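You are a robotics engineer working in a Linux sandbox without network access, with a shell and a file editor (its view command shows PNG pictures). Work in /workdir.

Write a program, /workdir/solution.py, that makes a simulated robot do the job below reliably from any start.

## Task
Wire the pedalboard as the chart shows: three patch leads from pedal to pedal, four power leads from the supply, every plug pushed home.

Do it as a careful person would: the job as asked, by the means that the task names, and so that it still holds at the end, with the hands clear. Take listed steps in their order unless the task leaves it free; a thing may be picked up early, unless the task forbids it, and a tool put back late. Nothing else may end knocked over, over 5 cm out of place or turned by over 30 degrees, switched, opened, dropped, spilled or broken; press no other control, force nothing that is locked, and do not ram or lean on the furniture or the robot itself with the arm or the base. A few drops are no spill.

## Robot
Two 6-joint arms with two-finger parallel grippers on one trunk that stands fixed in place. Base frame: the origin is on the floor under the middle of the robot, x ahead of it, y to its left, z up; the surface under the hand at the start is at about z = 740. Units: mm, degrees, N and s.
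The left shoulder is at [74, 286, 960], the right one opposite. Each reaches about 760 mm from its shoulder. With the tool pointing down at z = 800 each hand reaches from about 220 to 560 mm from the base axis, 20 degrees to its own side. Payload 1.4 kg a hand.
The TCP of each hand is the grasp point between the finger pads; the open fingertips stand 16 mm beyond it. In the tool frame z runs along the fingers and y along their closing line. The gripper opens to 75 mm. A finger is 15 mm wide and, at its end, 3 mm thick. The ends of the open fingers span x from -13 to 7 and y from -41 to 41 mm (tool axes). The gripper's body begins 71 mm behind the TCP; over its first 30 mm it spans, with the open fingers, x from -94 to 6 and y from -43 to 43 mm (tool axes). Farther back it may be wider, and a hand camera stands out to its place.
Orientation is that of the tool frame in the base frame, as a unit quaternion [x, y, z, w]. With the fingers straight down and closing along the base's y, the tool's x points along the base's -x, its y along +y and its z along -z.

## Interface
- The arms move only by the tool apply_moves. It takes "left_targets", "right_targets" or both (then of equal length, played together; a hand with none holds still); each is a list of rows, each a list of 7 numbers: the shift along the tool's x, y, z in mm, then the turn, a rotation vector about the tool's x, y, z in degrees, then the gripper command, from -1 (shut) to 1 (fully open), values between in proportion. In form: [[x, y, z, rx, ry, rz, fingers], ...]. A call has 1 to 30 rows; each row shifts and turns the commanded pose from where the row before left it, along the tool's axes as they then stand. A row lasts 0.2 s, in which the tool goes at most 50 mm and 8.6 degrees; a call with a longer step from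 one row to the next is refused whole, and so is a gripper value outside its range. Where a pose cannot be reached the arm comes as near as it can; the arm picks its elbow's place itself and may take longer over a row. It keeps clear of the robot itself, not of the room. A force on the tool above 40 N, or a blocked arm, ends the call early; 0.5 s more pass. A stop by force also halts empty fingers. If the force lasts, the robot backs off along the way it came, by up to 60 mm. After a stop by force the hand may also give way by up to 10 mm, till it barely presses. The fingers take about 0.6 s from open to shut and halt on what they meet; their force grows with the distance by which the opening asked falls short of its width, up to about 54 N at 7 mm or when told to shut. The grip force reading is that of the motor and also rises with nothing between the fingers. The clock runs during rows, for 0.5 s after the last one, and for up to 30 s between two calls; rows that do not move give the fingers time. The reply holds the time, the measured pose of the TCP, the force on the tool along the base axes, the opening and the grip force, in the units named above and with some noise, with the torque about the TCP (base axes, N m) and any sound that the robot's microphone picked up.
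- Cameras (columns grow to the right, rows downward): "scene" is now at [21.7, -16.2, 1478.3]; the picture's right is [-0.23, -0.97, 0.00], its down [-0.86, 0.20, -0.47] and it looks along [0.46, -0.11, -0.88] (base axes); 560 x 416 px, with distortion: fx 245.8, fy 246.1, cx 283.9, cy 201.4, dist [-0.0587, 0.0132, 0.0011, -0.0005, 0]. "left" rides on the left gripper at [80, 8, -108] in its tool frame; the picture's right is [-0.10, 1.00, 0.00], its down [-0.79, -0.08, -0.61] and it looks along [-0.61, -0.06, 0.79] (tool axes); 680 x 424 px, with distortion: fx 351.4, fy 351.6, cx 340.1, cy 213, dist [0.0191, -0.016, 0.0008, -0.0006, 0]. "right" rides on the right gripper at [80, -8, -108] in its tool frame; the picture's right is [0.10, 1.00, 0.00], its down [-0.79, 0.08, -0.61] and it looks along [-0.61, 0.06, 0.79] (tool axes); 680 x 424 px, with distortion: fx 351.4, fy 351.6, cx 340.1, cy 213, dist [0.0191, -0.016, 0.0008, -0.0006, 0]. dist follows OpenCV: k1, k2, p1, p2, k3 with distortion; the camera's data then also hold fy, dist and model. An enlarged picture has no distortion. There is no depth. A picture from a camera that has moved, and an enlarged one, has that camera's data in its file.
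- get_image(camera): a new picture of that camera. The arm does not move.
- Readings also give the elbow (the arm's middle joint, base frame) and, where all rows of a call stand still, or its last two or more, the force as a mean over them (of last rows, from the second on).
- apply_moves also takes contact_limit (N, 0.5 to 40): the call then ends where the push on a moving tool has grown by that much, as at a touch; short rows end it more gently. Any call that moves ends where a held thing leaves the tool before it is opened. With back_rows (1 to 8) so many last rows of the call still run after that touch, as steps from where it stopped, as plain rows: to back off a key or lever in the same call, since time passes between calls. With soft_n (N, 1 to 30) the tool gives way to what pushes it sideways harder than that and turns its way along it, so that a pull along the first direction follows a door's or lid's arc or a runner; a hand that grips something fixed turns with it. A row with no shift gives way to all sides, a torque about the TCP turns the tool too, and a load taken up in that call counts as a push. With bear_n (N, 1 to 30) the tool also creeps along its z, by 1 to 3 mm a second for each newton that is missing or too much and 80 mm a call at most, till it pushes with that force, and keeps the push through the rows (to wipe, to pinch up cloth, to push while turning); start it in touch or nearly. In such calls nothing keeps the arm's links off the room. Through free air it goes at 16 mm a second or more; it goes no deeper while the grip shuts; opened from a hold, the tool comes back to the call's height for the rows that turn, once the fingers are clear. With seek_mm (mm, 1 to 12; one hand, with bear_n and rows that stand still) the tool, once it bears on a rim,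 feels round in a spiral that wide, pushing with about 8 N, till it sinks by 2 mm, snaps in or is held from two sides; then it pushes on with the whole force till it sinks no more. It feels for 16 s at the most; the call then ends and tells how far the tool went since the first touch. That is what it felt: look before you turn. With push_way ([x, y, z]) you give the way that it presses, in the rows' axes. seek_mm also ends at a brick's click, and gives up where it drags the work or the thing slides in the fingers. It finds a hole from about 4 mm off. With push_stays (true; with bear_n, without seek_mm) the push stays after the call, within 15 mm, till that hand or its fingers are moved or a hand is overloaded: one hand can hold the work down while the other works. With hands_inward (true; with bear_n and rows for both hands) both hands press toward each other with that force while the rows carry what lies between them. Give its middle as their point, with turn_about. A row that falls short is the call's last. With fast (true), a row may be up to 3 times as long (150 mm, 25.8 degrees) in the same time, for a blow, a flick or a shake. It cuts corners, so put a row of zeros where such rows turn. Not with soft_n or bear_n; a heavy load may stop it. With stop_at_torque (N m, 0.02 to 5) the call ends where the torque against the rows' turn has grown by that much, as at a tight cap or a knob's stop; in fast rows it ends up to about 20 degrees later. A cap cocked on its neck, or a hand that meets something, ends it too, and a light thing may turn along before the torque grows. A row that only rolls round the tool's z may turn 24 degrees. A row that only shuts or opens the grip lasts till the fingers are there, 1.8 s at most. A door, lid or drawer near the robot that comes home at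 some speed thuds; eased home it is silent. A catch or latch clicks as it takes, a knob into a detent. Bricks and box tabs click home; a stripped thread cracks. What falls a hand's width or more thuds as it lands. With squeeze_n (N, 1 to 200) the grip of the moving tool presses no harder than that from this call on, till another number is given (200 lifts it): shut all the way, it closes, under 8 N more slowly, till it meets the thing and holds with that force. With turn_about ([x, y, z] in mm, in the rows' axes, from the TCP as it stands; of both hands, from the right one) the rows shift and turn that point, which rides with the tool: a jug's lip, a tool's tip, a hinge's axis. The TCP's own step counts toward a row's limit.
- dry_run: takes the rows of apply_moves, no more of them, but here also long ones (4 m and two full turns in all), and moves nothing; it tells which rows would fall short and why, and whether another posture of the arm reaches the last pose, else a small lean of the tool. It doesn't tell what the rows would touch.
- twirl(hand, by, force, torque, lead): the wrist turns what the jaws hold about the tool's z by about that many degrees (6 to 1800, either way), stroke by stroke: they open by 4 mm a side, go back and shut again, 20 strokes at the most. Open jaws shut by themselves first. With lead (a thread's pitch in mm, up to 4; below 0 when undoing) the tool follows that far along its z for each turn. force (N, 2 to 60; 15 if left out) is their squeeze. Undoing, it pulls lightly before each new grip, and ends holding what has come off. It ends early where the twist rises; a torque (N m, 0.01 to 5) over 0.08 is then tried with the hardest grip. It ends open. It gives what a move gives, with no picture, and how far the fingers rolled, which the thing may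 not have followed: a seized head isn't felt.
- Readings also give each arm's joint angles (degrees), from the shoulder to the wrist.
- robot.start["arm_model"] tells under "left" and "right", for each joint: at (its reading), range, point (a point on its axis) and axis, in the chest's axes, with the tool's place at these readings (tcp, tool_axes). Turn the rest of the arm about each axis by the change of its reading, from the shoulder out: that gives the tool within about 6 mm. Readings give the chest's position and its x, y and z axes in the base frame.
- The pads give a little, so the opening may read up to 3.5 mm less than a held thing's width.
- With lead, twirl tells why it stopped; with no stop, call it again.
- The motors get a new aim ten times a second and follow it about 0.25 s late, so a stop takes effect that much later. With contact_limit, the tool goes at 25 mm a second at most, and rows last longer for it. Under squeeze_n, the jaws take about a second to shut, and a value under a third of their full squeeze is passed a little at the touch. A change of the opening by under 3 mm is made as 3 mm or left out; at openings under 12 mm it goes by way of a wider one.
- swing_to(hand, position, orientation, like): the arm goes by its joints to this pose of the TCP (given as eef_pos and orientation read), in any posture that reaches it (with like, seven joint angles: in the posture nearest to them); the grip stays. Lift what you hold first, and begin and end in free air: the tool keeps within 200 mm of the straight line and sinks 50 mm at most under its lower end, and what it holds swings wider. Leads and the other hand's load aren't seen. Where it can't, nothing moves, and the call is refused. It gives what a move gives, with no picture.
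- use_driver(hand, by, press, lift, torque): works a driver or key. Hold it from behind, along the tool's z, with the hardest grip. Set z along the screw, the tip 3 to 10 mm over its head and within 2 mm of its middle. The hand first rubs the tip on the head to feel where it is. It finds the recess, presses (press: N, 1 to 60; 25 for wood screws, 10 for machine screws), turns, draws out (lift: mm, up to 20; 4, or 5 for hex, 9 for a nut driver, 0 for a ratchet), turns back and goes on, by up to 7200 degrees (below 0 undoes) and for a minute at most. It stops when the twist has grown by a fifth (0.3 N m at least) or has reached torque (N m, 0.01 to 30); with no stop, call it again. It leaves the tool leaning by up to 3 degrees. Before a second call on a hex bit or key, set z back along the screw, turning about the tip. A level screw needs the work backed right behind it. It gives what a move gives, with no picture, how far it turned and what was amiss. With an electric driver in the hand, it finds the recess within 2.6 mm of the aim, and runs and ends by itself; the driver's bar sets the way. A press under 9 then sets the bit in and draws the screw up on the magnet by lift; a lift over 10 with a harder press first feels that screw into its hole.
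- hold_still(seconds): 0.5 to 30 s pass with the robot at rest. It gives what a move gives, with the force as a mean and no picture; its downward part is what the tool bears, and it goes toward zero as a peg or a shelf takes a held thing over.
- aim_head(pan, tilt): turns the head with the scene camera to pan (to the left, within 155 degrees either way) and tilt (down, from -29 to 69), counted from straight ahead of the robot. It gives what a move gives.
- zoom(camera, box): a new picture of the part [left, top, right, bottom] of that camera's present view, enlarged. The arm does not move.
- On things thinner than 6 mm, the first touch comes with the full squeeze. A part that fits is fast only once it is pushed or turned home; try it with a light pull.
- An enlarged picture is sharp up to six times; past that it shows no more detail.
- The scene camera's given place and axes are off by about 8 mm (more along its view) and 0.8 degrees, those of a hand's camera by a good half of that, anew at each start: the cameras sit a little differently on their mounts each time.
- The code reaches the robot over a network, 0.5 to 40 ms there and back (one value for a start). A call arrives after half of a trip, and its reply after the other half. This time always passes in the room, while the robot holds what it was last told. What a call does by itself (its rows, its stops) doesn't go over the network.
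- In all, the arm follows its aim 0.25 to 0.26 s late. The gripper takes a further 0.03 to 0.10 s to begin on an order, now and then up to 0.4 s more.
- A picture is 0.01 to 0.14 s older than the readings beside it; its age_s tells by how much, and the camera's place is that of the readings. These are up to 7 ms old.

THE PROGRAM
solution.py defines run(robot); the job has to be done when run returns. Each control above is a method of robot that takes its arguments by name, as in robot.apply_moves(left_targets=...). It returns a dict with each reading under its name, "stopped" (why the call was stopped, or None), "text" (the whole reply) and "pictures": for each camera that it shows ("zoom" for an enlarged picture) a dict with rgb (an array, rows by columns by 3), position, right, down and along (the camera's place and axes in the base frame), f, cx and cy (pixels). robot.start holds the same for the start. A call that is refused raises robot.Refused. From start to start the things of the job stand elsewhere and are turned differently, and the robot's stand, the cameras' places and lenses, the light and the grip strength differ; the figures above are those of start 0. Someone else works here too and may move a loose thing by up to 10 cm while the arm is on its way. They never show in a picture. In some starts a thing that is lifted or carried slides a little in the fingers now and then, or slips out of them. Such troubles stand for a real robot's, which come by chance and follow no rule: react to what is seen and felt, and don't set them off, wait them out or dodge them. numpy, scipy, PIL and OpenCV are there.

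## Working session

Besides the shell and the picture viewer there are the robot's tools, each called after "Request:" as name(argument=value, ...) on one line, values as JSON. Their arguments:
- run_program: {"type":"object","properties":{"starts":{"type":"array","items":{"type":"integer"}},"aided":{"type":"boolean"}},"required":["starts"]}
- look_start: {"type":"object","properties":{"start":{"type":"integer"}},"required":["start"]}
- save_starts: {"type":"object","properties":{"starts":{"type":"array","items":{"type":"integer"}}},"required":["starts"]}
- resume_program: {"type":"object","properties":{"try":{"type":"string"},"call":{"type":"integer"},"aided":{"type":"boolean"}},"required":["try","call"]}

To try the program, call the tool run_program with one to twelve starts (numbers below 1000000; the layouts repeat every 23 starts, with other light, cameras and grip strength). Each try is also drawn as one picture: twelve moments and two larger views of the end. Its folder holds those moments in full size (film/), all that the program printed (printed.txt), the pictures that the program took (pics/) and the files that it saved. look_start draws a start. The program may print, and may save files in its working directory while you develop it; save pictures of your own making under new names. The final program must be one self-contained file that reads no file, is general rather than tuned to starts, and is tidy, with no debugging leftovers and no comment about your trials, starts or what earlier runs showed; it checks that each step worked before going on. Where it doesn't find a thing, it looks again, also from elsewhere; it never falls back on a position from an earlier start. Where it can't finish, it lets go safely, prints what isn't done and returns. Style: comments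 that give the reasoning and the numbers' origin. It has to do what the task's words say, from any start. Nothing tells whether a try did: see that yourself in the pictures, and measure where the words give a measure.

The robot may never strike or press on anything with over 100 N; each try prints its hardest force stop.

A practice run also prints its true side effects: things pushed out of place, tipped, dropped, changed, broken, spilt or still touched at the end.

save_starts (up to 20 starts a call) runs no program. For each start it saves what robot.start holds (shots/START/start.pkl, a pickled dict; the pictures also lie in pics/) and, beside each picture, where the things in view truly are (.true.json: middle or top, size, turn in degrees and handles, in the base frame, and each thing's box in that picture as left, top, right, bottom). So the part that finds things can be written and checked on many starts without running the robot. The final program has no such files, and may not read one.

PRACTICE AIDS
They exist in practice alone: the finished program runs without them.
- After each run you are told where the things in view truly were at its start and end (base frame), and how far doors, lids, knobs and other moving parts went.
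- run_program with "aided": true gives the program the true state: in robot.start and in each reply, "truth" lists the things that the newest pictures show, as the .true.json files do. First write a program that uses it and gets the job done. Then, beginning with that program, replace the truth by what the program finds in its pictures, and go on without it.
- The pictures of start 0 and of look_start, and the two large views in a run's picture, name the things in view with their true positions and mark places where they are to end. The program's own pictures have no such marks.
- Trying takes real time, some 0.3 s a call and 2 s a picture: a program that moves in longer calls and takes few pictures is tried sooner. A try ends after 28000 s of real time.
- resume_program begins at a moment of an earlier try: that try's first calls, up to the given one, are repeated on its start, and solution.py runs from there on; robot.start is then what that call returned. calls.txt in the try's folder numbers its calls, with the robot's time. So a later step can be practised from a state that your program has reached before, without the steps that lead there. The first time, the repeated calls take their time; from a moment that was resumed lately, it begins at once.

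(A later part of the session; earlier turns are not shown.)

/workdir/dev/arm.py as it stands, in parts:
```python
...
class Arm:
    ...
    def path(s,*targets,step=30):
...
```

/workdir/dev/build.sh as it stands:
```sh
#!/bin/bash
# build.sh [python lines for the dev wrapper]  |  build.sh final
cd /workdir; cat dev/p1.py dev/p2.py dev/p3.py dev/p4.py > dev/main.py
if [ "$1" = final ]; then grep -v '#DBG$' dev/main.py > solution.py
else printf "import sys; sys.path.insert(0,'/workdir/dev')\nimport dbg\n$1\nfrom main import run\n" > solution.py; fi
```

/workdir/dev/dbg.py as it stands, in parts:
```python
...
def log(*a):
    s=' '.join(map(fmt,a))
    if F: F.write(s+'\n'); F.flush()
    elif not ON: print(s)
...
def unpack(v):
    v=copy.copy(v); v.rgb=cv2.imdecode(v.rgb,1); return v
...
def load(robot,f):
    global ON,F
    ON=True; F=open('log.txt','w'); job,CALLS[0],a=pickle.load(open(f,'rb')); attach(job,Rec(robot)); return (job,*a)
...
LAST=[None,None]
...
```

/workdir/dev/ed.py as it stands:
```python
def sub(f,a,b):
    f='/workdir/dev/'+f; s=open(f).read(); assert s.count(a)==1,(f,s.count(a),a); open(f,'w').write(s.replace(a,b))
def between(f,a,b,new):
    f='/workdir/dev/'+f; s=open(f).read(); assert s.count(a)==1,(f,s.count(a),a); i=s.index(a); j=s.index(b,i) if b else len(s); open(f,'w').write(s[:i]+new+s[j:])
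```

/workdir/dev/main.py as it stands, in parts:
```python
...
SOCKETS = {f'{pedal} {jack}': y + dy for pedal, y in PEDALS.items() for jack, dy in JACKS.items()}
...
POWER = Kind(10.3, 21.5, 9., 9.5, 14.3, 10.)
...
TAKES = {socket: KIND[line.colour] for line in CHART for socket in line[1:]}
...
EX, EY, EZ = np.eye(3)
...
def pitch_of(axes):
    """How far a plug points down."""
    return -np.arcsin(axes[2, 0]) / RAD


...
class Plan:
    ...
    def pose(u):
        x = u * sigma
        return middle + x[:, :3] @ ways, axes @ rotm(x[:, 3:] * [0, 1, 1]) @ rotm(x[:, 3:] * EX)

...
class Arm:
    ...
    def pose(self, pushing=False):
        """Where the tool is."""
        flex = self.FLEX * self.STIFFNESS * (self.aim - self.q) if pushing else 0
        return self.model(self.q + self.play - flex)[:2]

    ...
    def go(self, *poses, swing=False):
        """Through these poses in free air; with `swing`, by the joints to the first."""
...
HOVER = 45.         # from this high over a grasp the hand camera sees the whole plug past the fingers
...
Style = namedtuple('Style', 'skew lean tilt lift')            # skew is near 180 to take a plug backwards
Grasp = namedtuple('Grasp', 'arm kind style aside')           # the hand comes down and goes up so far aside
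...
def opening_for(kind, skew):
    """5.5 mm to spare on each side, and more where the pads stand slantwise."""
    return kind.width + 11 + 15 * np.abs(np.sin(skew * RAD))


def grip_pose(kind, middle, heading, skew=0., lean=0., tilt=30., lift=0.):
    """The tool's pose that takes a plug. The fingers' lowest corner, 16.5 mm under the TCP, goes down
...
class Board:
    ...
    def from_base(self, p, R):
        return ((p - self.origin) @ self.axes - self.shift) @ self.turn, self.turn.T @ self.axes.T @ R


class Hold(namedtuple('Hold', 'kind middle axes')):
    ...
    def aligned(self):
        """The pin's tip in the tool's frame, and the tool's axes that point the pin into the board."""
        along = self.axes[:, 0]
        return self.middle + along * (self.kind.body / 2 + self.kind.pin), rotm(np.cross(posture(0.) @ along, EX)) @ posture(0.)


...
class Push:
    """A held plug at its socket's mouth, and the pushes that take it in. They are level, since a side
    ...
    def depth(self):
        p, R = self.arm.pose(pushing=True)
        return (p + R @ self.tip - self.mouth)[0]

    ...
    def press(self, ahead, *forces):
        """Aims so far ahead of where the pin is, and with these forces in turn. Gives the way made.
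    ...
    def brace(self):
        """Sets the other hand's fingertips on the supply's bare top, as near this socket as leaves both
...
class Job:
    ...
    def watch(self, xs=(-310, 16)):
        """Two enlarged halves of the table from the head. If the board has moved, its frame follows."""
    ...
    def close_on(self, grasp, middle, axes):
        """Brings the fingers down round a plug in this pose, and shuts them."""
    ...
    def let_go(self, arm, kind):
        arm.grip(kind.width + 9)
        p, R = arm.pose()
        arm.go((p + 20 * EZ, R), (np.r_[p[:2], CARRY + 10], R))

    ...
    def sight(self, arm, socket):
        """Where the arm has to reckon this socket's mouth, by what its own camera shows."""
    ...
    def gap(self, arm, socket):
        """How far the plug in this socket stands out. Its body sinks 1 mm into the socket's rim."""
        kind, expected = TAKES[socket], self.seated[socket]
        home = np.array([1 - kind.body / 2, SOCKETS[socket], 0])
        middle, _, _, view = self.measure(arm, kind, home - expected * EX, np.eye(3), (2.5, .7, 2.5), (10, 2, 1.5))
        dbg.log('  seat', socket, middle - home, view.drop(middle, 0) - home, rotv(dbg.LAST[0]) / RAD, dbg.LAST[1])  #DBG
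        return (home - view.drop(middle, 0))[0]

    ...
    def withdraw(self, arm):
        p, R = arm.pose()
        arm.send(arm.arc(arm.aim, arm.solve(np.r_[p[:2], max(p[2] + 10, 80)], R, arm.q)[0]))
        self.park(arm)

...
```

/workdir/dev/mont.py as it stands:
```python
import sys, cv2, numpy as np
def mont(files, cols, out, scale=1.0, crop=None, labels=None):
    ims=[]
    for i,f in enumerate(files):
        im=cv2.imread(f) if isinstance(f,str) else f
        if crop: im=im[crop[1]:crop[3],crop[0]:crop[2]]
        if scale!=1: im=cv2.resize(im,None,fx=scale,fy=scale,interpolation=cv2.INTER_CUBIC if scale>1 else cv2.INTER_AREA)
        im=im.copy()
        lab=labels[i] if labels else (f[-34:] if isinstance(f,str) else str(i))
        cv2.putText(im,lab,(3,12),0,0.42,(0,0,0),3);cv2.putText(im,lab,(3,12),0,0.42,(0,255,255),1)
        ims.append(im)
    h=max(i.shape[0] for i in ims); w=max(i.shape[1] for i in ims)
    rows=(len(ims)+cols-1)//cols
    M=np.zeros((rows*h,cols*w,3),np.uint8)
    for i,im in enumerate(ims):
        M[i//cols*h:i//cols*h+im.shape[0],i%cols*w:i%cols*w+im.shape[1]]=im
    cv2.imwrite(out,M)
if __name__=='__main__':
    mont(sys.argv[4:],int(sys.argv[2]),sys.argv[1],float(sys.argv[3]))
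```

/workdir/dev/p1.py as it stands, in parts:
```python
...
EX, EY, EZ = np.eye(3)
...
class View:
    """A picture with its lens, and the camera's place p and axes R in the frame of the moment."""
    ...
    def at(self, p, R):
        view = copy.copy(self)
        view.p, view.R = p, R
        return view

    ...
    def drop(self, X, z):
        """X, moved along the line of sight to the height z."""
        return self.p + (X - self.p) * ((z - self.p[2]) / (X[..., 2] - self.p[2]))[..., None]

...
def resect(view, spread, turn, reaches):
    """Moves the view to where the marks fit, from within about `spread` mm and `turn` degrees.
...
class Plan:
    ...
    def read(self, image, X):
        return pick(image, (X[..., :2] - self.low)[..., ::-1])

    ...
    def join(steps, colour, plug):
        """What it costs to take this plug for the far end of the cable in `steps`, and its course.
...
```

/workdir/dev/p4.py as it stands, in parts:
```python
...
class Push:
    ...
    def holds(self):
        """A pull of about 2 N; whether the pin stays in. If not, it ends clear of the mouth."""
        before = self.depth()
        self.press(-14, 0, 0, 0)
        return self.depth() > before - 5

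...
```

View /workdir/dev/m1.png

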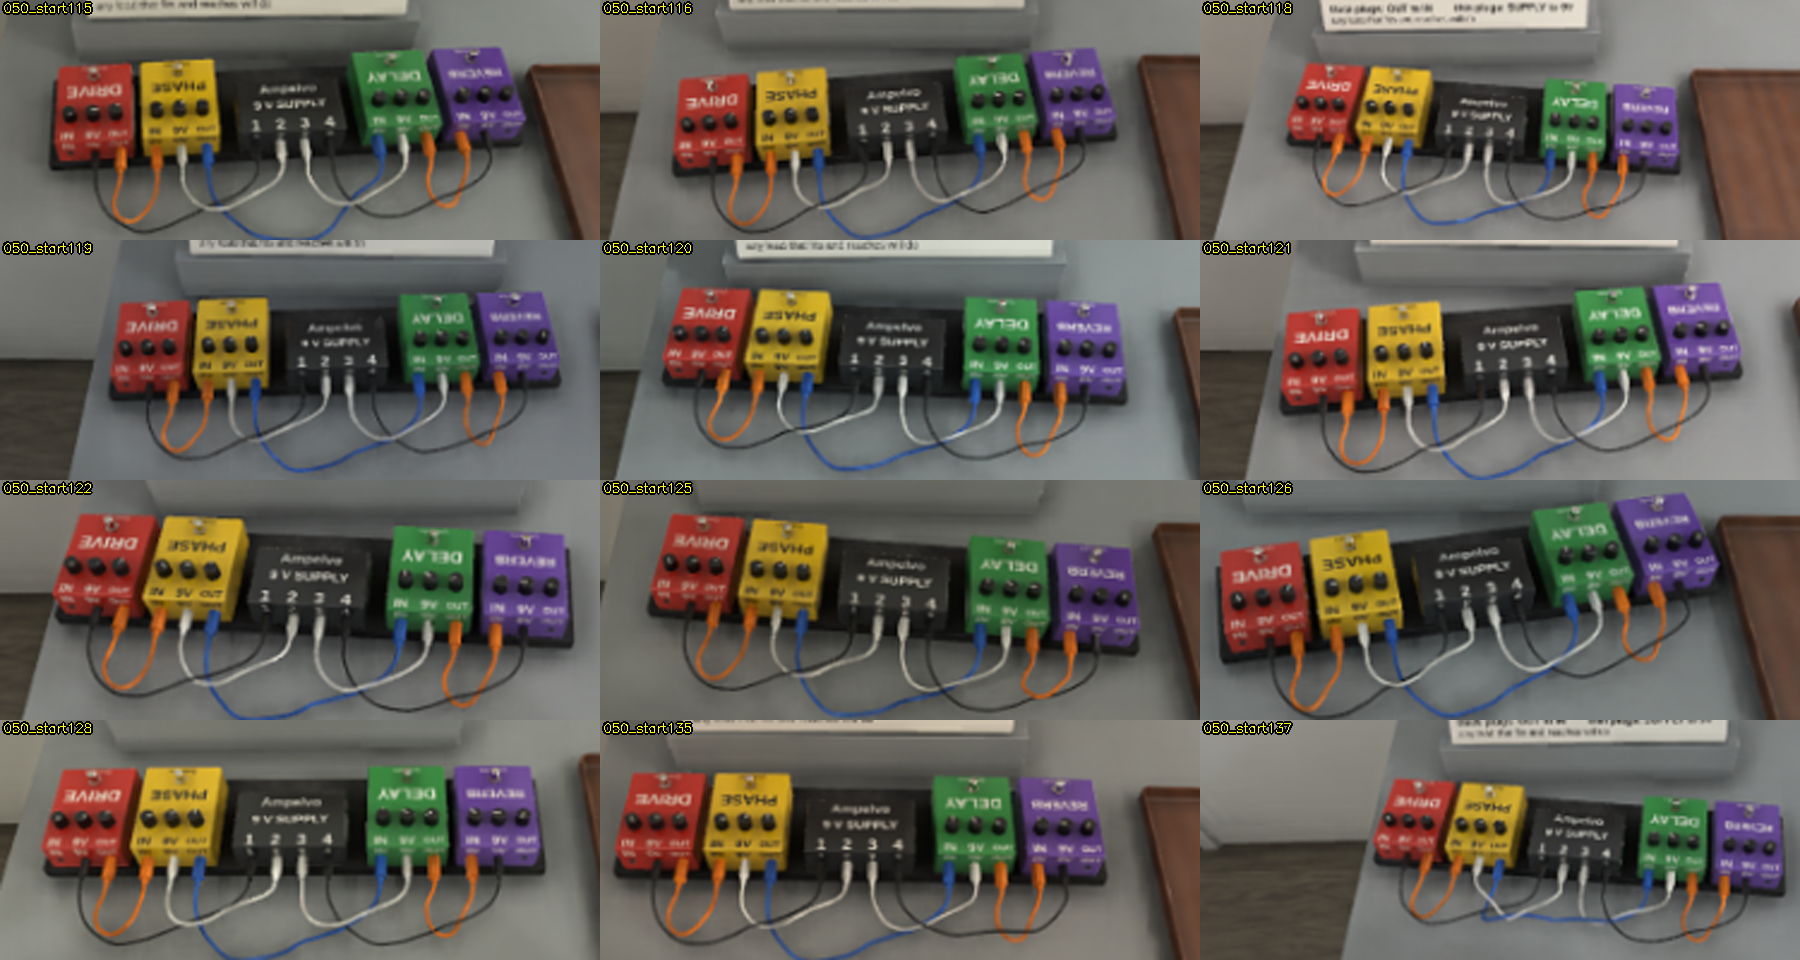

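```bash
cd /workdir/dev; cat > depth.py <<'E'
import numpy as np
def check(name,s):
    P=np.array([float(x) for x in s.split()]).reshape(-1,2); k=np.r_[np.zeros(6),np.ones(len(P)-6)]
    A=np.c_[np.ones(len(P)),P[:,1],k]; c=np.linalg.lstsq(A,P[:,0],rcond=None)[0]
    r=(P[:,0]-A@c)/np.hypot(1,c[1]); print(name,'power behind patch %.1f'%(-c[2]/np.hypot(1,c[1])),'residuals',np.round(r,1))
if __name__=='__main__':
  for n,s in {115:'498 97 501 52 517 -283 518 -327 504 -9 514 -221 498 -70 490 127 494 21 501 -100',
116:'458 216 462 171 498 -207 494 -163 467 110 488 -101 448 245 466 48 484 -133 472 -11',
118:'503 255 499 211 466 -123 462 -167 493 149 472 -61 480 90 498 286 462 -91 474 30',
119:'493 202 495 158 510 -177 512 -221 497 96 507 -115 484 233 491 35 496 -25 502 -147',
120:'523 249 521 205 503 -130 501 -174 518 143 507 -68 518 280 507 83 498 -99 504 23',
121:'465 206 470 162 504 -172 509 -216 476 100 498 -110 455 236 475 39 494 -142 481 -21',
122:'482 -56 479 -100 507 323 504 279 500 217 486 6 502 354 489 157 477 -25 485 97',
125:'493 172 489 128 459 -207 455 -251 483 66 465 -145 488 203 469 6 455 -175 465 -54',
126:'501 129 508 85 560 -247 567 -291 518 24 551 -186 489 158 520 -38 548 -217 529 -97',
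128:'472 -51 472 -96 474 329 474 284 474 222 472 10 466 161 467 359 466 101 465 -21',
135:'507 231 507 186 503 -149 502 -194 506 124 503 -87 500 261 497 64 496 -119 497 3',
137:'505 267 500 223 464 -111 459 -155 493 161 471 -49 480 101 501 298 460 -80 473 42'}.items(): check(n,s)
E
python depth.py; cd ../runs; for s in 122 126 137 121 118; do echo == $s; cat 050_start$s/printed.txt; done; grep -n -i 'stop' 050_start121/calls.txt | head; head -5 050_start121/calls.txt
```

```text
115 power behind patch 7.7 residuals [-0.7  0.2  0.4 -0.7  0.3  0.3 -0.8  0.5 -0.5  0.8]
116 power behind patch 7.2 residuals [ 0.4  0.1 -0.   0.2 -0.7  0.1  0.3 -0.5  0.2 -0.1]
118 power behind patch 7.3 residuals [-0.   0.3 -0.3  0.   0.3 -0.3  0.4 -0.6  0.   0.2]
119 power behind patch 7.5 residuals [ 0.4  0.4 -0.  -0.  -0.5 -0.2  0.3 -1.7  0.5  0.9]
120 power behind patch 7.2 residuals [-0.3  0.  -0.3 -0.   0.3  0.4  0.3 -0.3  0.3 -0.2]
121 power behind patch 7.3 residuals [-0.2  0.3 -0.3  0.2 -0.2  0.2  0.2 -0.1  0.2 -0.3]
122 power behind patch 7.0 residuals [ 0.1 -0.   0.  -0.1  0.  -0.   0.   0.   0.  -0. ]
125 power behind patch 7.8 residuals [ 0.3  0.2 -0.2 -0.3 -0.3  0.3  0.3 -1.2  0.8  0.1]
126 power behind patch 7.5 residuals [-0.2 -0.1 -0.2 -0.1  0.3  0.3 -0.1  0.1  0.  -0.1]
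128 power behind patch 7.2 residuals [-0.1  0.2 -0.2  0.1  0.4 -0.4 -0.1 -0.2  0.3 -0.1]
135 power behind patch 7.6 residuals [-0.1  0.4  0.3 -0.2  0.1 -0.4  0.1 -0.6  0.5  0.1]
137 power behind patch 7.2 residuals [ 0.2 -0.1  0.1 -0.2 -0.4  0.4  0.3  0.  -0.1 -0.3]
== 122
Once more, for a finger came down on something
Once more, for out of the right arm's reach
Once more, for out of the right arm's reach
All seven leads are in.
== 126
Once more, for the fingers closed at 0.0 mm, not on the plug alone
All seven leads are in.
== 137
Once more, for stopped in row 1 (left hand): the force on the tool passed its limit at 40 N (the readings are from after the stop); the commanded pose is now the measured one
All seven leads are in.
== 121
All seven leads are in.
== 118
All seven leads are in.
1 4.3 s apply_moves
2 7.7 s apply_moves
3 8.7 s aim_head
4 8.7 s get_image
5 8.8 s zoom
```

```bash
cd /workdir/dev; cat > seats.py <<'E'
import re,glob,sys,numpy as np,collections
D=collections.defaultdict(list)
for d in sorted(sum([glob.glob(f'/workdir/runs/{r}_start*') for r in sys.argv[1:]],[])):
    L=open(d+'/log.txt').read().split('== round ')
    for b in L:
        m=re.findall(r'  seat (.*?) \[(.*?)\] \[(.*?)\] \[(.*?)\] (\S+)',b)
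        if len(m)>8:
            for s,a,g,r,st in m: D[s].append((d[-2:],*map(float,a.split()),float(g.split()[0]),*map(float,r.split())))
            break
for s in ['DRIVE 9V','DRIVE OUT','PHASE IN','PHASE 9V','PHASE OUT','supply 1','supply 2','supply 3','supply 4','DELAY IN','DELAY 9V','DELAY OUT','REVERB IN','REVERB 9V']:
    a=np.array([x[1:] for x in D[s]])
    print('%-10s'%s,'gap %.2f+-%.2f'%(a[:,3].mean(),a[:,3].std()),'pitch %.1f+-%.1f yaw %.1f+-%.1f'%(a[:,5].mean(),a[:,5].std(),a[:,6].mean(),a[:,6].std()),' '.join('%s:%.1f'%(x[0],x[4]) for x in D[s] if x[4]<-1))
E
python seats.py 047 049; awk '/^== round 10 /,/^== round 11 /' ../runs/049_start37/log.txt | cut -c1-200 | grep -v ' lead \| or \|settle\|<d' | tail -32
```

```text
DRIVE 9V   gap -0.37+-0.41 pitch -0.5+-0.5 yaw 0.5+-0.3 36:-1.1
DRIVE OUT  gap -0.05+-0.34 pitch 0.7+-0.3 yaw -0.5+-0.1 
PHASE IN   gap 0.03+-0.30 pitch 0.3+-0.2 yaw 0.3+-0.2 
PHASE 9V   gap -0.38+-0.39 pitch 0.1+-0.3 yaw 0.7+-0.2 25:-1.1 38:-1.1
PHASE OUT  gap -0.19+-0.45 pitch 0.3+-0.2 yaw 0.3+-0.2 57:-1.2
supply 1   gap -0.45+-0.77 pitch -0.4+-0.9 yaw -0.2+-0.4 30:-1.3 36:-1.5 31:-1.2 37:-2.4
supply 2   gap -0.44+-0.37 pitch -0.2+-0.8 yaw -0.2+-0.3 25:-1.1 48:-1.2
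supply 3   gap -0.34+-0.49 pitch 0.1+-0.6 yaw 0.3+-0.4 58:-1.3
supply 4   gap -0.46+-0.45 pitch -0.3+-0.7 yaw 0.6+-0.3 30:-1.4
DELAY IN   gap -0.25+-0.48 pitch 0.0+-0.2 yaw -0.2+-0.1 25:-1.2
DELAY 9V   gap -0.33+-0.49 pitch 0.1+-0.6 yaw -0.4+-0.3 
DELAY OUT  gap -0.24+-0.70 pitch 0.7+-0.2 yaw -0.2+-0.1 32:-2.0 62:-1.9
REVERB IN  gap -0.22+-0.29 pitch 0.6+-0.2 yaw 0.4+-0.1 
REVERB 9V  gap -0.52+-0.55 pitch -0.5+-0.9 yaw -0.3+-0.3 29:-1.6 30:-1.8 62:-1.3
== round 10 call 375 t 604.70 real 1109.40
slid ([0.5 0.1 0.0] -0.04)
 step 1.23 black [-160.0 82.5] -65.82 left (0.00 0.00 30.00 0.00) [0.0 0.0] supply 1 
  look left 7 [0.0 0.1 0.0] [0.1 -0.1 0.0] res [0.0 0.0 0.0] 1
  near (([-1.0 4.0] 1.82 0.81))
  hover [2.5 -0.5 -1.0] z -0.97 (-0.00 -0.09) [18.5 -0.3 -1.2] 2.40
  hover [10.3 -1.1 -1.0] z -1.02 (-0.00 -0.15) [18.6 -0.4 -1.2] 2.45
  down [-0.6 0.5 -0.4] (0.20 -0.40 1.10)
  grip 9.30 [1.0 0.2 0.3]
  lags (3)
  hold [-1.0 -1.0 0.2] [-0.8 -1.4 -0.3] 1.61 at [8.0 -1.0 -12.3] 9.30
  lags (3 2 2 3)
  look left 22 [-0.5 0.2 0.3] [-0.1 -0.1 0.1] res [-0.4 0.2 0.2] 4
  target [0.3 -0.5 -0.4]
  hold [0.3 1.1 0.1] [0.1 -2.7 -0.2] 1.66 at [8.7 0.1 -12.4] 9.30
     step -4 [1.7 -2.1 6.8]
     step -2.50 [-1.9 -0.6 -1.3]
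     step -1 [0.8 -0.9 2.1]
  mark 400
    F 1.50 [3.3 1.2 1.5] [0.4 0.6 -0.1]
    F 4.50 [4.4 1.8 1.5] [0.5 0.5 -0.0]
    F 7.50 [5.5 1.9 2.0] [0.5 0.8 0.0]
  brace -48.00 50.00 55.00 0.00 give 1.25 apart 77.38 q [32.3 51.7 83.3 -11.9 78.9 -6.3] 1.37
    F 10.50 [6.6 1.8 1.8] [0.4 0.5 0.2] [-3.2 -2.3 1.4]
    F 13.00 [7.6 1.9 0.5] [0.4 0.8 0.2] [-3.3 0.0 1.4]
  ! (heard: snap)
    F 15.50 [10.4 2.5 0.3] [0.7 0.1 0.0] [-4.2 1.5 1.0]
    F 15.50 [9.9 2.1 0.6] [0.6 0.9 -0.1] [-5.1 1.0 1.3]
    F 1.50 [9.5 1.7 -0.4] [0.3 0.5 -0.1] [-3.6 0.1 1.4]
  pushed 44.48 True 15.50 9.49
== round 11 call 414 t 666.60 real 1239.87
```

```bash
cd /workdir; ls shots/0/pics; python -c "
import json;j=json.load(open('shots/0/pics/000_scene.true.json'));print(type(j));
for t in (j if isinstance(j,list) else j['things'])[:40]: print(t)" | cut -c1-230 | head -40; cd dev; cat x8.py | head -60
```

```text
000_left.json
000_left.png
000_left.true.json
000_right.json
000_right.png
000_right.true.json
000_scene.json
000_scene.png
000_scene.true.json
<class 'dict'>
{'name': 'orange patch lead', 'centre': [298.0, 83.0, 743.0], 'corners': [[285.0, 12.0, 747.0], [285.0, 12.0, 747.0], [312.0, 154.0, 747.0], [312.0, 154.0, 747.0]], 'top_z': 747.0, 'box': [217, 244, 251, 251]}
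{'name': 'orange patch plug', 'centre': [319.0, 184.0, 746.0], 'size': [13.0, 13.0, 66.0], 'yaw': -54.0, 'tilt': 90, 'foot_top_z': [740.0, 753.0], 'box': [185, 245, 200, 250]}
{'name': 'orange patch plug', 'centre': [281.0, -19.0, 747.0], 'size': [13.0, 13.0, 66.0], 'yaw': 136.0, 'tilt': 91, 'foot_top_z': [740.0, 754.0], 'box': [251, 242, 272, 248]}
{'name': 'orange patch lead', 'centre': [313.0, -253.0, 743.0], 'corners': [[319.0, -182.0, 747.0], [308.0, -325.0, 747.0], [308.0, -325.0, 747.0], [319.0, -182.0, 747.0]], 'top_z': 747.0, 'box': [309, 216, 350, 225]}
{'name': 'orange patch plug', 'centre': [321.0, -151.0, 746.0], 'size': [13.0, 13.0, 66.0], 'yaw': -164.0, 'tilt': 90, 'foot_top_z': [740.0, 753.0], 'box': [289, 221, 309, 227]}
{'name': 'orange patch plug', 'centre': [305.0, -356.0, 746.0], 'size': [13.0, 13.0, 66.0], 'yaw': -164.0, 'tilt': 90, 'foot_top_z': [740.0, 753.0], 'box': [349, 214, 369, 218]}
{'name': 'blue patch lead', 'centre': [276.0, 11.0, 743.0], 'corners': [[275.0, 162.0, 747.0], [278.0, -135.0, 747.0], [278.0, -135.0, 747.0], [275.0, 162.0, 747.0]], 'top_z': 747.0, 'box': [204, 235, 297, 261]}
{'name': 'blue patch plug', 'centre': [274.0, 193.0, 746.0], 'size': [13.0, 13.0, 66.0], 'yaw': 168.0, 'tilt': 90, 'foot_top_z': [740.0, 753.0], 'box': [183, 258, 205, 266]}
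{'name': 'blue patch plug', 'centre': [278.0, -166.0, 746.0], 'size': [13.0, 13.0, 66.0], 'yaw': -165.0, 'tilt': 90, 'foot_top_z': [740.0, 753.0], 'box': [297, 232, 317, 240]}
{'name': 'black power lead', 'centre': [356.0, 87.0, 742.0], 'corners': [[370.0, 221.0, 745.0], [342.0, -47.0, 745.0], [342.0, -47.0, 745.0], [370.0, 221.0, 745.0]], 'top_z': 745.0, 'box': [184, 223, 266, 238]}
{'name': 'black power plug', 'centre': [372.0, 238.0, 745.0], 'size': [10.0, 10.0, 40.0], 'yaw': -176.0, 'tilt': 90, 'foot_top_z': [740.0, 750.0], 'box': [172, 234, 184, 238]}
{'name': 'black power plug', 'centre': [340.0, -64.0, 745.0], 'size': [10.0, 10.0, 40.0], 'yaw': -176.0, 'tilt': 90, 'foot_top_z': [740.0, 750.0], 'box': [266, 223, 278, 227]}
{'name': 'white power lead', 'centre': [441.0, -301.0, 742.0], 'corners': [[442.0, -209.0, 745.0], [440.0, -392.0, 745.0], [440.0, -392.0, 745.0], [442.0, -209.0, 745.0]], 'top_z': 745.0, 'box': [307, 181, 354, 192]}
{'name': 'white power plug', 'centre': [442.0, -192.0, 745.0], 'size': [10.0, 10.0, 40.0], 'yaw': -167.0, 'tilt': 90, 'foot_top_z': [740.0, 750.0], 'box': [295, 189, 307, 193]}
{'name': 'white power plug', 'centre': [440.0, -410.0, 745.0], 'size': [10.0, 10.0, 40.0], 'yaw': -169.0, 'tilt': 90, 'foot_top_z': [740.0, 750.0]}
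{'name': 'white power lead', 'centre': [459.0, 19.0, 742.0], 'corners': [[465.0, 110.0, 745.0], [454.0, -72.0, 745.0], [454.0, -72.0, 745.0], [465.0, 110.0, 745.0]], 'top_z': 745.0}
import numpy as np, pickle, dbg, cv2
from main import *
def run(robot):
    job=Job(robot); arm=job.arms[0]
    for base in ([39.,75.4,21,51.7,117.3,47.9],[10,60,21,40,90,10]):
      for e in (45,35,30,25,20,15,10,5):
        q=np.array(base,float); q[1]+=(21-e)/2; q[2]=e
        leg=arm.legs([q])[0]
        r=robot.dry_run(left_targets=[[*map(float,leg),1]])
        print(e,arm.chain(q)[0].round(),r['text'][:170].replace('\n',' | '))
```

```bash
cd /workdir/dev; python - <<'E'
import cv2,glob,numpy as np,os
from mont import mont
ims=[];labs=[]
for s in (119,125,126):
    z=sorted(glob.glob(f'/workdir/runs/050_start{s}/pics/*_zoom.png'))[-14:]
    for f in z[4:8]:
        im=cv2.imread(f); im=np.uint8(255*(im/255.)**.6); k=400/max(im.shape[:2]); ims.append(cv2.resize(im,None,fx=k,fy=k,interpolation=cv2.INTER_AREA)); labs.append(f'{s} '+os.path.basename(f))
mont(ims,4,'m1.png',labels=labs)
E
```

```text
(no output)
```

View /workdir/dev/m1.png

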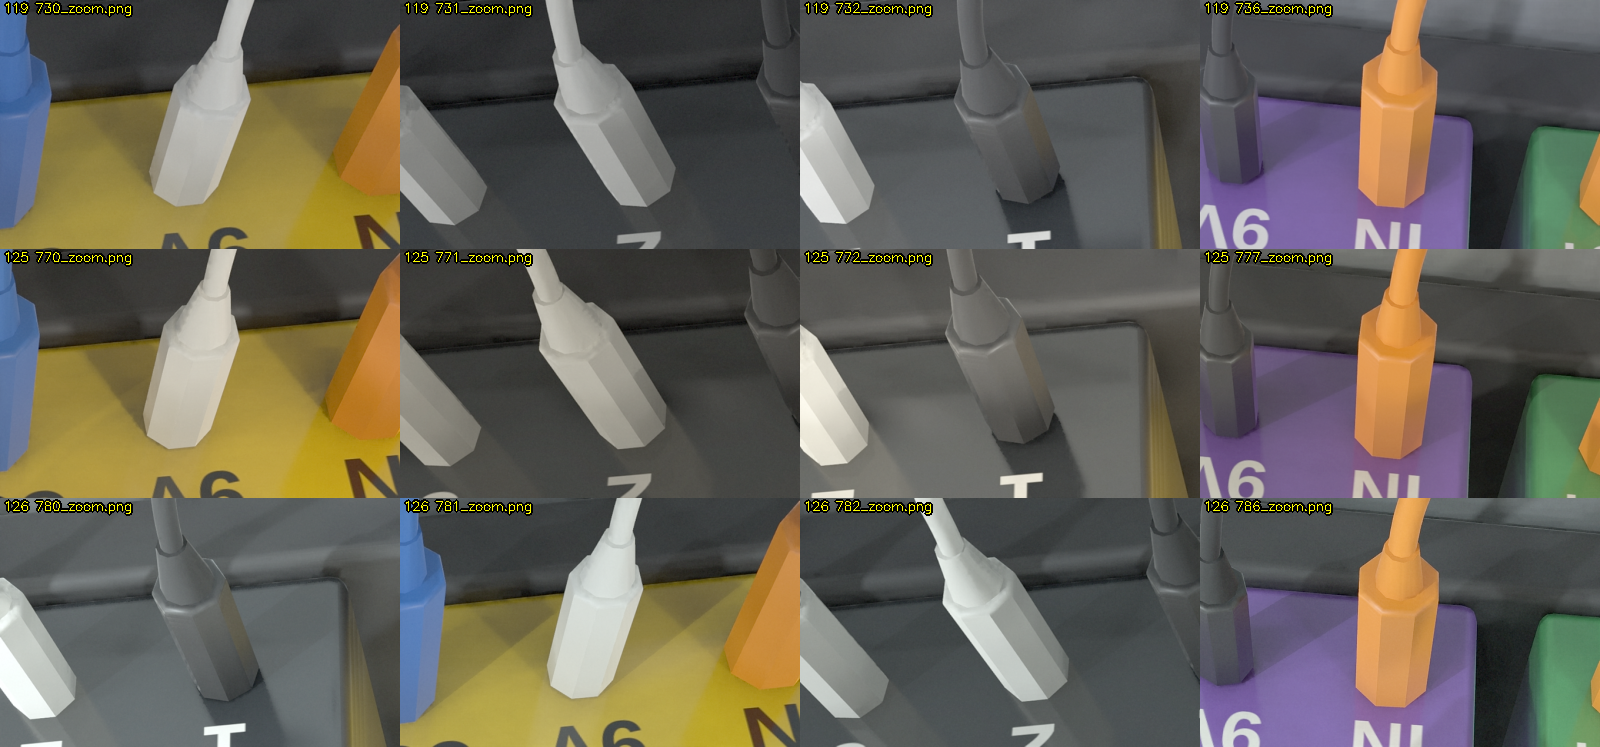

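```bash
cd /workdir/dev; ./build.sh ""; cat > x9.py <<'E'
import numpy as np, pickle, dbg, cv2, sys
from main import *
def begin(robot,f):
    dbg.RESUME=f; return dbg.begin(Job(robot))
def truth(job,arm,socket):
    r=job.robot.get_image(camera=arm.name); t=r.get('truth') or []
    t=t['things'] if isinstance(t,dict) else t
    p,_=job.board.from_base(np.zeros(3),np.eye(3))
    out=[]
    for x in t:
        if 'plug' in x['name']:
            c=job.board.from_base(np.array(x['centre']),np.eye(3))[0]
            if abs(c[2])<5 and abs(c[1]-SOCKETS[socket])<14: out.append((x['name'],x['centre'],x.get('tilt'),c.round(1)))
    return out
def hover(job,arm,socket,tag,gap=0):
    kind=TAKES[socket]; grasp=Grasp(arm,kind,Style(0.,0.,30.,0.),np.zeros(3))
    p,R=grip_pose(kind,np.array([-kind.body/2,SOCKETS[socket],0]),0.,*grasp.style)
    arm.width=opening_for(kind,0); arm.go((np.r_[p[:2],70],R),(p+HOVER*EZ,R),swing=True)
    mouth=job.sight(arm,socket); job.seated[socket]=gap; g=[job.gap(arm,socket) for _ in range(2)]
    print(tag,'gap',np.round(g,2),'pitch %.1f'%pitch_of(dbg.LAST[0]),truth(job,arm,socket),flush=True)
    return grasp,mouth,np.mean(g)
def run(robot):
    job=begin(robot,'/workdir/runs/049_start37/ck414.pkl'); arm=job.arms[0]; socket='supply 1'; kind=POWER
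    job.watch()
    grasp,mouth,g=hover(job,arm,socket,'first')
    for force in (18,21,24,28):
        hold=job.close_on(grasp,mouth-(kind.body/2+max(g,0))*EX,np.eye(3)); p,R=arm.pose()
        push=Push(arm,hold,(p+R@hold.aligned()[0])*[0,1,1]+mouth*EX); push.brace()
        dbg.log('q',arm.q,push.depth())
        push.press(5,force-4,*[force]*8,.6*force,3); push.press(0,1.5,0,0)
        job.withdraw(arm.other); job.let_go(arm,kind)
        grasp,mouth,g=hover(job,arm,socket,'after %d'%force)
E
printf "import sys; sys.path.insert(0,'/workdir/dev')\nfrom x9 import run\n" > ../solution.py
```

```text
(no output)
```

Request:
resume_program(try="049_start37", call=414, aided=true)

```text
start 37: the program ran to its end; ended at 783 s after 81 calls; force stops 1, the hardest at 40 N; side effects: none; picture: runs/051_start37/film.png
truly, at the start (base frame, mm): orange patch lead middle [350.0, 329.0, 743.0]; orange patch plug middle [357.0, 432.0, 746.0], turned -163.0 degrees; orange patch plug middle [343.0, 226.0, 746.0], turned -163.0 degrees; orange patch lead middle [373.0, -1.0, 743.0]; orange patch plug middle [376.0, 102.0, 746.0], turned -161.0 degrees; orange patch plug middle [370.0, -104.0, 746.0], turned -161.0 degrees; blue patch lead middle [299.0, 128.0, 743.0]; blue patch plug middle [293.0, 308.0, 746.0], turned -160.0 degrees; blue patch plug middle [305.0, -52.0, 746.0], turned -159.0 degrees; black power lead middle [428.0, 290.0, 742.0]; black power plug middle [433.0, 442.0, 745.0], turned -172.0 degrees; black power plug middle [423.0, 138.0, 745.0], turned -171.0 degrees; white power lead middle [411.0, -64.0, 742.0]; white power plug middle [411.0, 45.0, 745.0], turned -167.0 degrees; white power plug middle [411.0, -173.0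, 745.0], turned -168.0 degrees; white power lead middle [467.0, 332.0, 742.0]
truly, at the end (base frame, mm): orange patch lead middle [484.0, 310.0, 775.0]; orange patch plug middle [549.0, 319.0, 781.0], turned -87.0 degrees; orange patch plug middle [546.0, 274.0, 781.0], turned 100.0 degrees; orange patch lead middle [455.0, -69.0, 775.0]; orange patch plug middle [520.0, -60.0, 781.0], turned -93.0 degrees; orange patch plug middle [516.0, -104.0, 781.0], turned 121.0 degrees; blue patch lead middle [449.0, 123.0, 769.0]; blue patch plug middle [541.0, 213.0, 781.0], turned -56.0 degrees; blue patch plug middle [524.0, 1.0, 781.0], turned 109.0 degrees; black power lead middle [428.0, 290.0, 742.0]; black power plug middle [433.0, 442.0, 745.0], turned 178.0 degrees; white power lead middle [411.0, -64.0, 742.0]; white power plug middle [411.0, 45.0, 745.0], turned -167.0 degrees; white power plug middle [411.0, -173.0, 745.0], turned -168.0 degrees; white power lead middle [467.0, 332.0, 742.0]; white power plug middle [455.0, 224.0, 745.0], turned -175.0 degrees
first gap [2.  2.1] pitch -1.0 []
after 18 gap [0.8 0.9] pitch -1.6 []
after 21 gap [1.4 1. ] pitch -1.9 []
after 24 gap [0.8 0.8] pitch -1.1 []
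after 28 gap [0.8 0.9] pitch -0.5 []
```

```bash
cd /workdir/dev; grep -v 'settle\|<d\|look\|target' ../runs/051_start37/log.txt | cut -c1-190; python - <<'E'
from ed import *
s=open('x9.py').read()
s=s[:s.index('def run')].replace("if abs(c[2])<5 and abs(c[1]-SOCKETS[socket])<14:","if abs(c[2])<9 and abs(c[1]-SOCKETS[socket])<25:").replace("    out=[]\n","    out=[len(t)]\n")
s+='''
def run(robot):
    job=begin(robot,'/workdir/runs/049_start37/ck414.pkl'); arm=job.arms[0]; socket='supply 1'; kind=POWER
    job.watch()
    grasp,mouth,g=hover(job,arm,socket,'first')
    for force in (6,10,-100,10,0,-2,-4,-6,10):
        hold=job.close_on(grasp,mouth-(kind.body/2+max(g,0))*EX,np.eye(3)); p,R=arm.pose()
        push=Push(arm,hold,(p+R@hold.aligned()[0])*[0,1,1]+mouth*EX)
        if force==-100: push.holds(); push.press(0,0,0)
        elif force>0: push.press(5,force-4,*[force]*8,.6*force,3); push.press(0,1.5,0,0)
        elif force<0: push.press(-3,*[force]*4,0); push.press(0,0,0)
        job.let_go(arm,kind)
        grasp,mouth,g=hover(job,arm,socket,'after %d'%force)
    print([x for x in job.robot.get_image(camera='left')['truth'] if 'black' in str(x)])
'''
open('x9.py','w').write(s)
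E
```

```text
slid ([0.6 0.1 0.0] -0.04)
  seat supply 1 [-1.6 -0.3 -0.4] [-2.0 -0.3 0.0] [16.0 -0.8 0.9] 1.88
  seat supply 1 [-1.6 -0.3 -0.4] [-2.1 -0.3 0.0] [16.0 -0.9 0.9] 1.91
  down [-0.5 -0.0 0.6] (1.20 -0.40 0.70)
  grip 9.30 [0.3 0.3 -0.7]
  brace -48.00 50.00 55.00 0.00 give 1.25 apart 78.29 q [32.3 51.7 83.3 -11.9 78.9 -6.3] 1.33
q [19.7 39.3 98.3 12.1 97.8 10.0] 7.45
    F 18 [9.8 0.8 -0.4] [0.4 0.5 0.2] [-3.8 0.6 0.6]
    F 1.50 [9.6 -0.0 -0.7] [0.1 0.1 0.0] [-1.2 1.7 2.1]
  seat supply 1 [0.2 -0.0 -0.8] [-0.8 -0.0 0.0] [13.6 -1.3 0.8] 1.98
  seat supply 1 [0.3 -0.0 -1.0] [-0.9 -0.0 0.0] [13.5 -1.5 0.8] 1.97
  down [0.9 -0.0 0.6] (1.60 -0.30 0.50)
  grip 9.30 [-1.4 0.4 -1.5]
  brace -48.00 50.00 55.00 0.00 give 1.25 apart 78.29 q [32.3 51.7 83.3 -11.9 78.9 -6.3] 1.33
q [19.7 39.6 97.9 12.5 97.7 9.4] 8.57
  ! (stops so far: 1 stopped in row 10 (left hand): the arm was blocked; the commanded pose is now the measured one)
    F 21 [8.8 0.4 -0.3] [0.7 0.2 -0.7] [-15.8 9.0 2.2]
    F 1.50 [8.7 0.3 -0.3] [0.4 -0.2 -0.5] [-4.4 3.4 1.6]
  seat supply 1 [-0.1 1.2 -1.1] [-1.4 1.2 0.0] [10.1 -1.7 -0.0] 2.11
  seat supply 1 [0.1 0.2 -0.9] [-1.0 0.2 0.0] [10.1 -2.0 -0.2] 2.14
  down [2.5 0.3 2.2] (-0.50 0.50 -0.10)
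  grip 9.00 [-2.6 0.5 -1.7]
  brace -48.00 50.00 55.00 0.00 give 1.25 apart 78.15 q [32.3 51.7 83.3 -11.9 78.9 -6.3] 1.34
q [19.7 39.4 98.3 12.5 97.5 9.4] 8.21
  ! (stops so far: 2 stopped in row 9 (left hand): the arm was blocked; the commanded pose is now the measured one)
    F 24 [8.6 0.2 0.4] [0.6 1.6 -0.5] [-12.9 8.5 4.0]
    F 1.50 [8.4 0.2 0.1] [0.1 0.4 -0.2] [-3.6 2.0 2.2]
  seat supply 1 [-0.3 -0.1 -0.4] [-0.8 -0.1 0.0] [1.4 -1.1 0.2] 1.95
  seat supply 1 [-0.1 -0.1 -0.5] [-0.8 -0.1 0.0] [1.5 -1.1 0.2] 1.97
  down [0.2 -0.2 1.4] (1.20 0.00 -0.70)
  grip 9.00 [-0.2 0.2 -1.7]
  brace -48.00 50.00 55.00 0.00 give 1.25 apart 77.94 q [32.3 51.7 83.3 -11.9 78.9 -6.3] 1.35
q [20.0 39.5 98.2 11.8 97.8 9.5] 8.66
  ! (stops so far: 3, the hardest at 40 N stopped in row 9 (left hand): the force on the tool passed its limit at 40 N (the readings are from after the stop); the commanded pose is now the m
    F 28 [8.8 0.9 0.1] [0.2 0.8 0.1] [-17.2 6.1 2.7]
    F 1.50 [8.5 0.6 0.2] [0.0 0.4 0.3] [-4.6 2.9 1.8]
  seat supply 1 [-0.2 -0.6 -0.5] [-0.8 -0.6 0.0] [0.9 -0.4 0.3] 1.91
  seat supply 1 [-0.1 -0.6 -0.6] [-0.9 -0.6 0.0] [1.0 -0.5 0.3] 1.94
```

Request:
resume_program(try="049_start37", call=414, aided=true)

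```text
start 37: the program ran to its end; ended at 792 s after 137 calls; force stops 0; side effects: none; picture: runs/052_start37/film.png
truly, at the start (base frame, mm): orange patch lead middle [350.0, 329.0, 743.0]; orange patch plug middle [357.0, 432.0, 746.0], turned -163.0 degrees; orange patch plug middle [343.0, 226.0, 746.0], turned -163.0 degrees; orange patch lead middle [373.0, -1.0, 743.0]; orange patch plug middle [376.0, 102.0, 746.0], turned -161.0 degrees; orange patch plug middle [370.0, -104.0, 746.0], turned -161.0 degrees; blue patch lead middle [299.0, 128.0, 743.0]; blue patch plug middle [293.0, 308.0, 746.0], turned -160.0 degrees; blue patch plug middle [305.0, -52.0, 746.0], turned -159.0 degrees; black power lead middle [428.0, 290.0, 742.0]; black power plug middle [433.0, 442.0, 745.0], turned -172.0 degrees; black power plug middle [423.0, 138.0, 745.0], turned -171.0 degrees; white power lead middle [411.0, -64.0, 742.0]; white power plug middle [411.0, 45.0, 745.0], turned -167.0 degrees; white power plug middle [411.0, -173.0, 745.0], turned -168.0 degrees; white power lead middle [467.0, 332.0, 742.0]
truly, at the end (base frame, mm): orange patch lead middle [484.0, 310.0, 775.0]; orange patch plug middle [549.0, 319.0, 781.0], turned -87.0 degrees; orange patch plug middle [546.0, 274.0, 781.0], turned 102.0 degrees; orange patch lead middle [455.0, -69.0, 775.0]; orange patch plug middle [520.0, -60.0, 781.0], turned -93.0 degrees; orange patch plug middle [516.0, -104.0, 781.0], turned 133.0 degrees; blue patch lead middle [449.0, 124.0, 769.0]; blue patch plug middle [541.0, 213.0, 781.0], turned -49.0 degrees; blue patch plug middle [524.0, 1.0, 781.0], turned 109.0 degrees; black power lead middle [428.0, 290.0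, 742.0]; black power plug middle [423.0, 138.0, 745.0], turned 178.0 degrees; white power lead middle [411.0, -64.0, 742.0]; white power plug middle [411.0, 45.0, 745.0], turned -167.0 degrees; white power plug middle [411.0, -173.0, 745.0], turned -168.0 degrees; white power lead middle [467.0, 332.0, 742.0]; white power plug middle [455.0, 224.0, 745.0], turned -175.0 degrees
first gap [1.7 1.9] pitch -0.9 [16]
after 6 gap [2.5 2.3] pitch -1.0 [16]
after 10 gap [1.3 1.3] pitch -1.4 [16]
after -100 gap [1.  0.9] pitch -1.6 [16]
after 10 gap [1.7 1.7] pitch -3.0 [16]
after 0 gap [1.7 1.7] pitch -2.6 [16]
after -2 gap [1.8 1.8] pitch -3.2 [16]
after -4 gap [2.  1.9] pitch -3.3 [16]
after -6 gap [1.9 1.9] pitch -3.1 [16]
after 10 gap [1.4 1.4] pitch -2.6 [16]
[{'name': 'black power lead', 'centre': [428.0, 290.0, 742.0], 'corners': [[432.0, 425.0, 745.0], [424.0, 156.0, 745.0], [424.0, 156.0, 745.0], [432.0, 425.0, 745.0]], 'top_z': 745.0}, {'name': 'black power plug', 'centre': [423.0, 138.0, 745.0], 'size': [10.0, 10.0, 40.0], 'yaw': 178.0, 'tilt': 90, 'foot_top_z': [740.0, 750.0]}]
```

```bash
cd /workdir/dev; cat > seats3.py <<'E'
from off import *
import re,collections,json,functools
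@functools.lru_cache(4)
def index(d):
    out={}
    for z in glob.glob(d+'/pics/*_zoom.json'):
        j=json.load(open(z)); out[(round(j['f'],3),round(j['cx'],3),round(j['cy'],3))]=z
    return out
cache={}
def gap3(d,n,s):
    v,kind,m,A,sp,tu,p,R,st=pickle.load(open(d+'/d%s_fit.pkl'%n,'rb'))[:9]; v=dbg.unpack(v)
    z=index(d)[(round(v.f[0],3),round(v.centre[0],3),round(v.centre[1],3))]; j=json.load(open(z)); k=int(os.path.basename(z).split('_')[0])
    while True:
        k-=1; g=glob.glob(d+'/pics/%03d_left.png'%k)+glob.glob(d+'/pics/%03d_right.png'%k)
        if g: break
    if g[0] not in cache:
        jw=json.load(open(g[0][:-3]+'json')); jw['rgb']=cv2.imread(g[0])[...,::-1].copy(); j['rgb']=v.rgb
        w=View({'pictures':{'a':jw}}); z0=View({'pictures':{'a':j}}); w=w.at(v.p,v.R@z0.R.T@w.R)
        seen,marks,_=resect(w,1.,.3,(8,3)); cache[g[0]]=w.p,w.R,seen.p,seen.R
    wp,wR,sp,sR=cache[g[0]]
    mouth=wp+wR@sR.T@(SOCKETS[s]*EY-sp)
    f=p+R[:,0]*(kind.body/2+3)
    return mouth[0]+4-v.drop(f,mouth[2])[0],4-v.drop(f,0)[0],(v.drop(f,mouth[2])-mouth)[1],st
if __name__=='__main__':
  rows=[]
  for d in sorted(sum([glob.glob(f'/workdir/runs/{r}_start*') for r in sys.argv[1:]],[])):
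    for b in open(d+'/log.txt').read().split('== round '):
        m=re.findall(r'<d(\d+)>\n  seat (.*?) \[',b)
        if len(m)>8:
            for n,s in m: rows.append((d[-2:],s,*gap3(d,n,s)))
            break
  for s in TAKES:
    a=np.array([x[2:] for x in rows if x[1]==s]); print('%-10s'%s,'new %.2f+-%.2f old %.2f+-%.2f y %.2f+-%.2f'%(np.median(a[:,0]),a[:,0].std(),np.median(a[:,1]),a[:,1].std(),a[:,2].mean(),a[:,2].std()),' '.join('%.1f'%x for x in a[:,0]))
E
python seats3.py 047 049
```

```text
DRIVE OUT  new 0.87+-0.52 old 0.24+-0.39 y 0.37+-0.20 -0.6 0.9 1.4 0.8 0.9 1.0 1.3 1.0 0.8 0.8 0.9 0.7 0.9 2.4 0.9 0.8 0.9 0.8 0.9 0.1 0.8 1.2
PHASE IN   new 0.72+-0.46 old 0.18+-0.31 y -0.01+-0.16 -0.8 0.7 1.2 0.7 0.7 0.7 0.7 0.8 0.6 0.7 1.2 0.7 0.8 2.1 0.7 0.8 0.7 0.7 0.9 0.6 0.8 0.6
PHASE OUT  new 0.81+-0.31 old 0.34+-0.48 y 0.02+-0.15 0.8 0.8 0.9 0.8 0.9 0.8 1.1 1.1 0.8 0.8 0.8 0.8 1.0 0.9 0.6 0.7 0.8 0.7 2.1 0.5 0.6 0.9
DELAY IN   new 0.81+-0.18 old 0.32+-0.49 y 0.22+-0.05 1.3 0.7 0.7 0.8 0.8 1.0 0.8 1.1 0.6 1.3 0.6 0.8 0.8 0.9 1.0 0.8 0.8 0.8 0.7 0.7 0.7 0.7
DELAY OUT  new 0.91+-0.71 old 0.65+-0.71 y 0.55+-0.34 0.9 1.0 0.9 1.0 -1.4 0.8 1.1 0.8 1.0 0.9 0.8 2.5 1.1 0.8 1.0 1.4 1.8 0.9 0.8 0.9 2.5 0.7
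REVERB IN  new 0.88+-0.41 old 0.56+-0.32 y 0.18+-0.10 0.8 0.9 0.9 1.3 0.6 0.9 1.0 0.9 0.9 1.0 0.7 0.8 1.1 0.9 0.9 1.3 2.7 0.9 0.8 0.8 0.9 0.9
DRIVE 9V   new 0.78+-0.50 old 0.25+-0.38 y 0.23+-0.17 -0.7 0.9 1.3 0.6 0.8 0.8 1.4 0.7 0.6 0.8 1.1 0.7 0.9 2.3 0.5 0.9 0.5 0.7 0.8 0.6 0.8 0.7
supply 1   new 0.69+-0.53 old 0.41+-0.62 y 0.06+-0.12 0.4 0.6 0.9 1.8 0.8 0.7 1.5 0.6 0.8 1.0 2.0 0.6 2.5 1.5 0.7 0.6 0.9 0.5 0.7 0.7 0.4 0.7
PHASE 9V   new 0.88+-0.27 old 0.43+-0.38 y 0.22+-0.15 0.7 0.8 0.8 0.9 1.1 1.0 1.0 0.8 0.9 1.6 0.8 1.1 1.0 1.8 1.2 0.8 1.0 0.5 1.1 0.8 0.9 0.8
supply 2   new 0.85+-0.34 old 0.42+-0.36 y -0.02+-0.12 0.3 1.0 1.0 0.9 1.3 0.8 0.8 0.7 0.8 1.0 0.9 0.7 1.0 1.2 1.8 1.7 0.6 0.5 0.8 0.8 0.7 0.9
supply 3   new 0.96+-0.23 old 0.52+-0.46 y 0.27+-0.17 1.0 1.3 1.0 1.8 0.9 0.9 1.0 1.0 0.9 0.8 1.0 0.8 1.0 1.5 1.0 0.8 0.9 1.0 1.0 0.9 0.9
DELAY 9V   new 0.86+-0.19 old 0.57+-0.43 y 0.10+-0.08 0.7 0.8 0.7 0.9 1.2 0.9 0.8 1.0 1.2 0.9 0.6 0.9 1.0 0.9 0.9 1.4 0.7 0.8 1.1 0.7 0.8 0.8
supply 4   new 0.94+-0.24 old 0.40+-0.47 y 0.22+-0.15 0.7 0.7 1.1 1.6 1.0 1.3 1.4 0.9 1.0 0.7 0.8 1.0 1.0 0.7 1.3 1.0 0.9 0.9 0.9 0.9 0.9 0.7
REVERB 9V  new 0.86+-0.72 old 0.52+-0.53 y 0.36+-0.15 0.6 0.7 1.2 2.2 -1.2 0.7 0.8 0.8 0.9 0.7 0.6 1.7 0.8 0.3 0.9 1.7 2.7 0.9 0.9 0.9 1.4 0.7
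```

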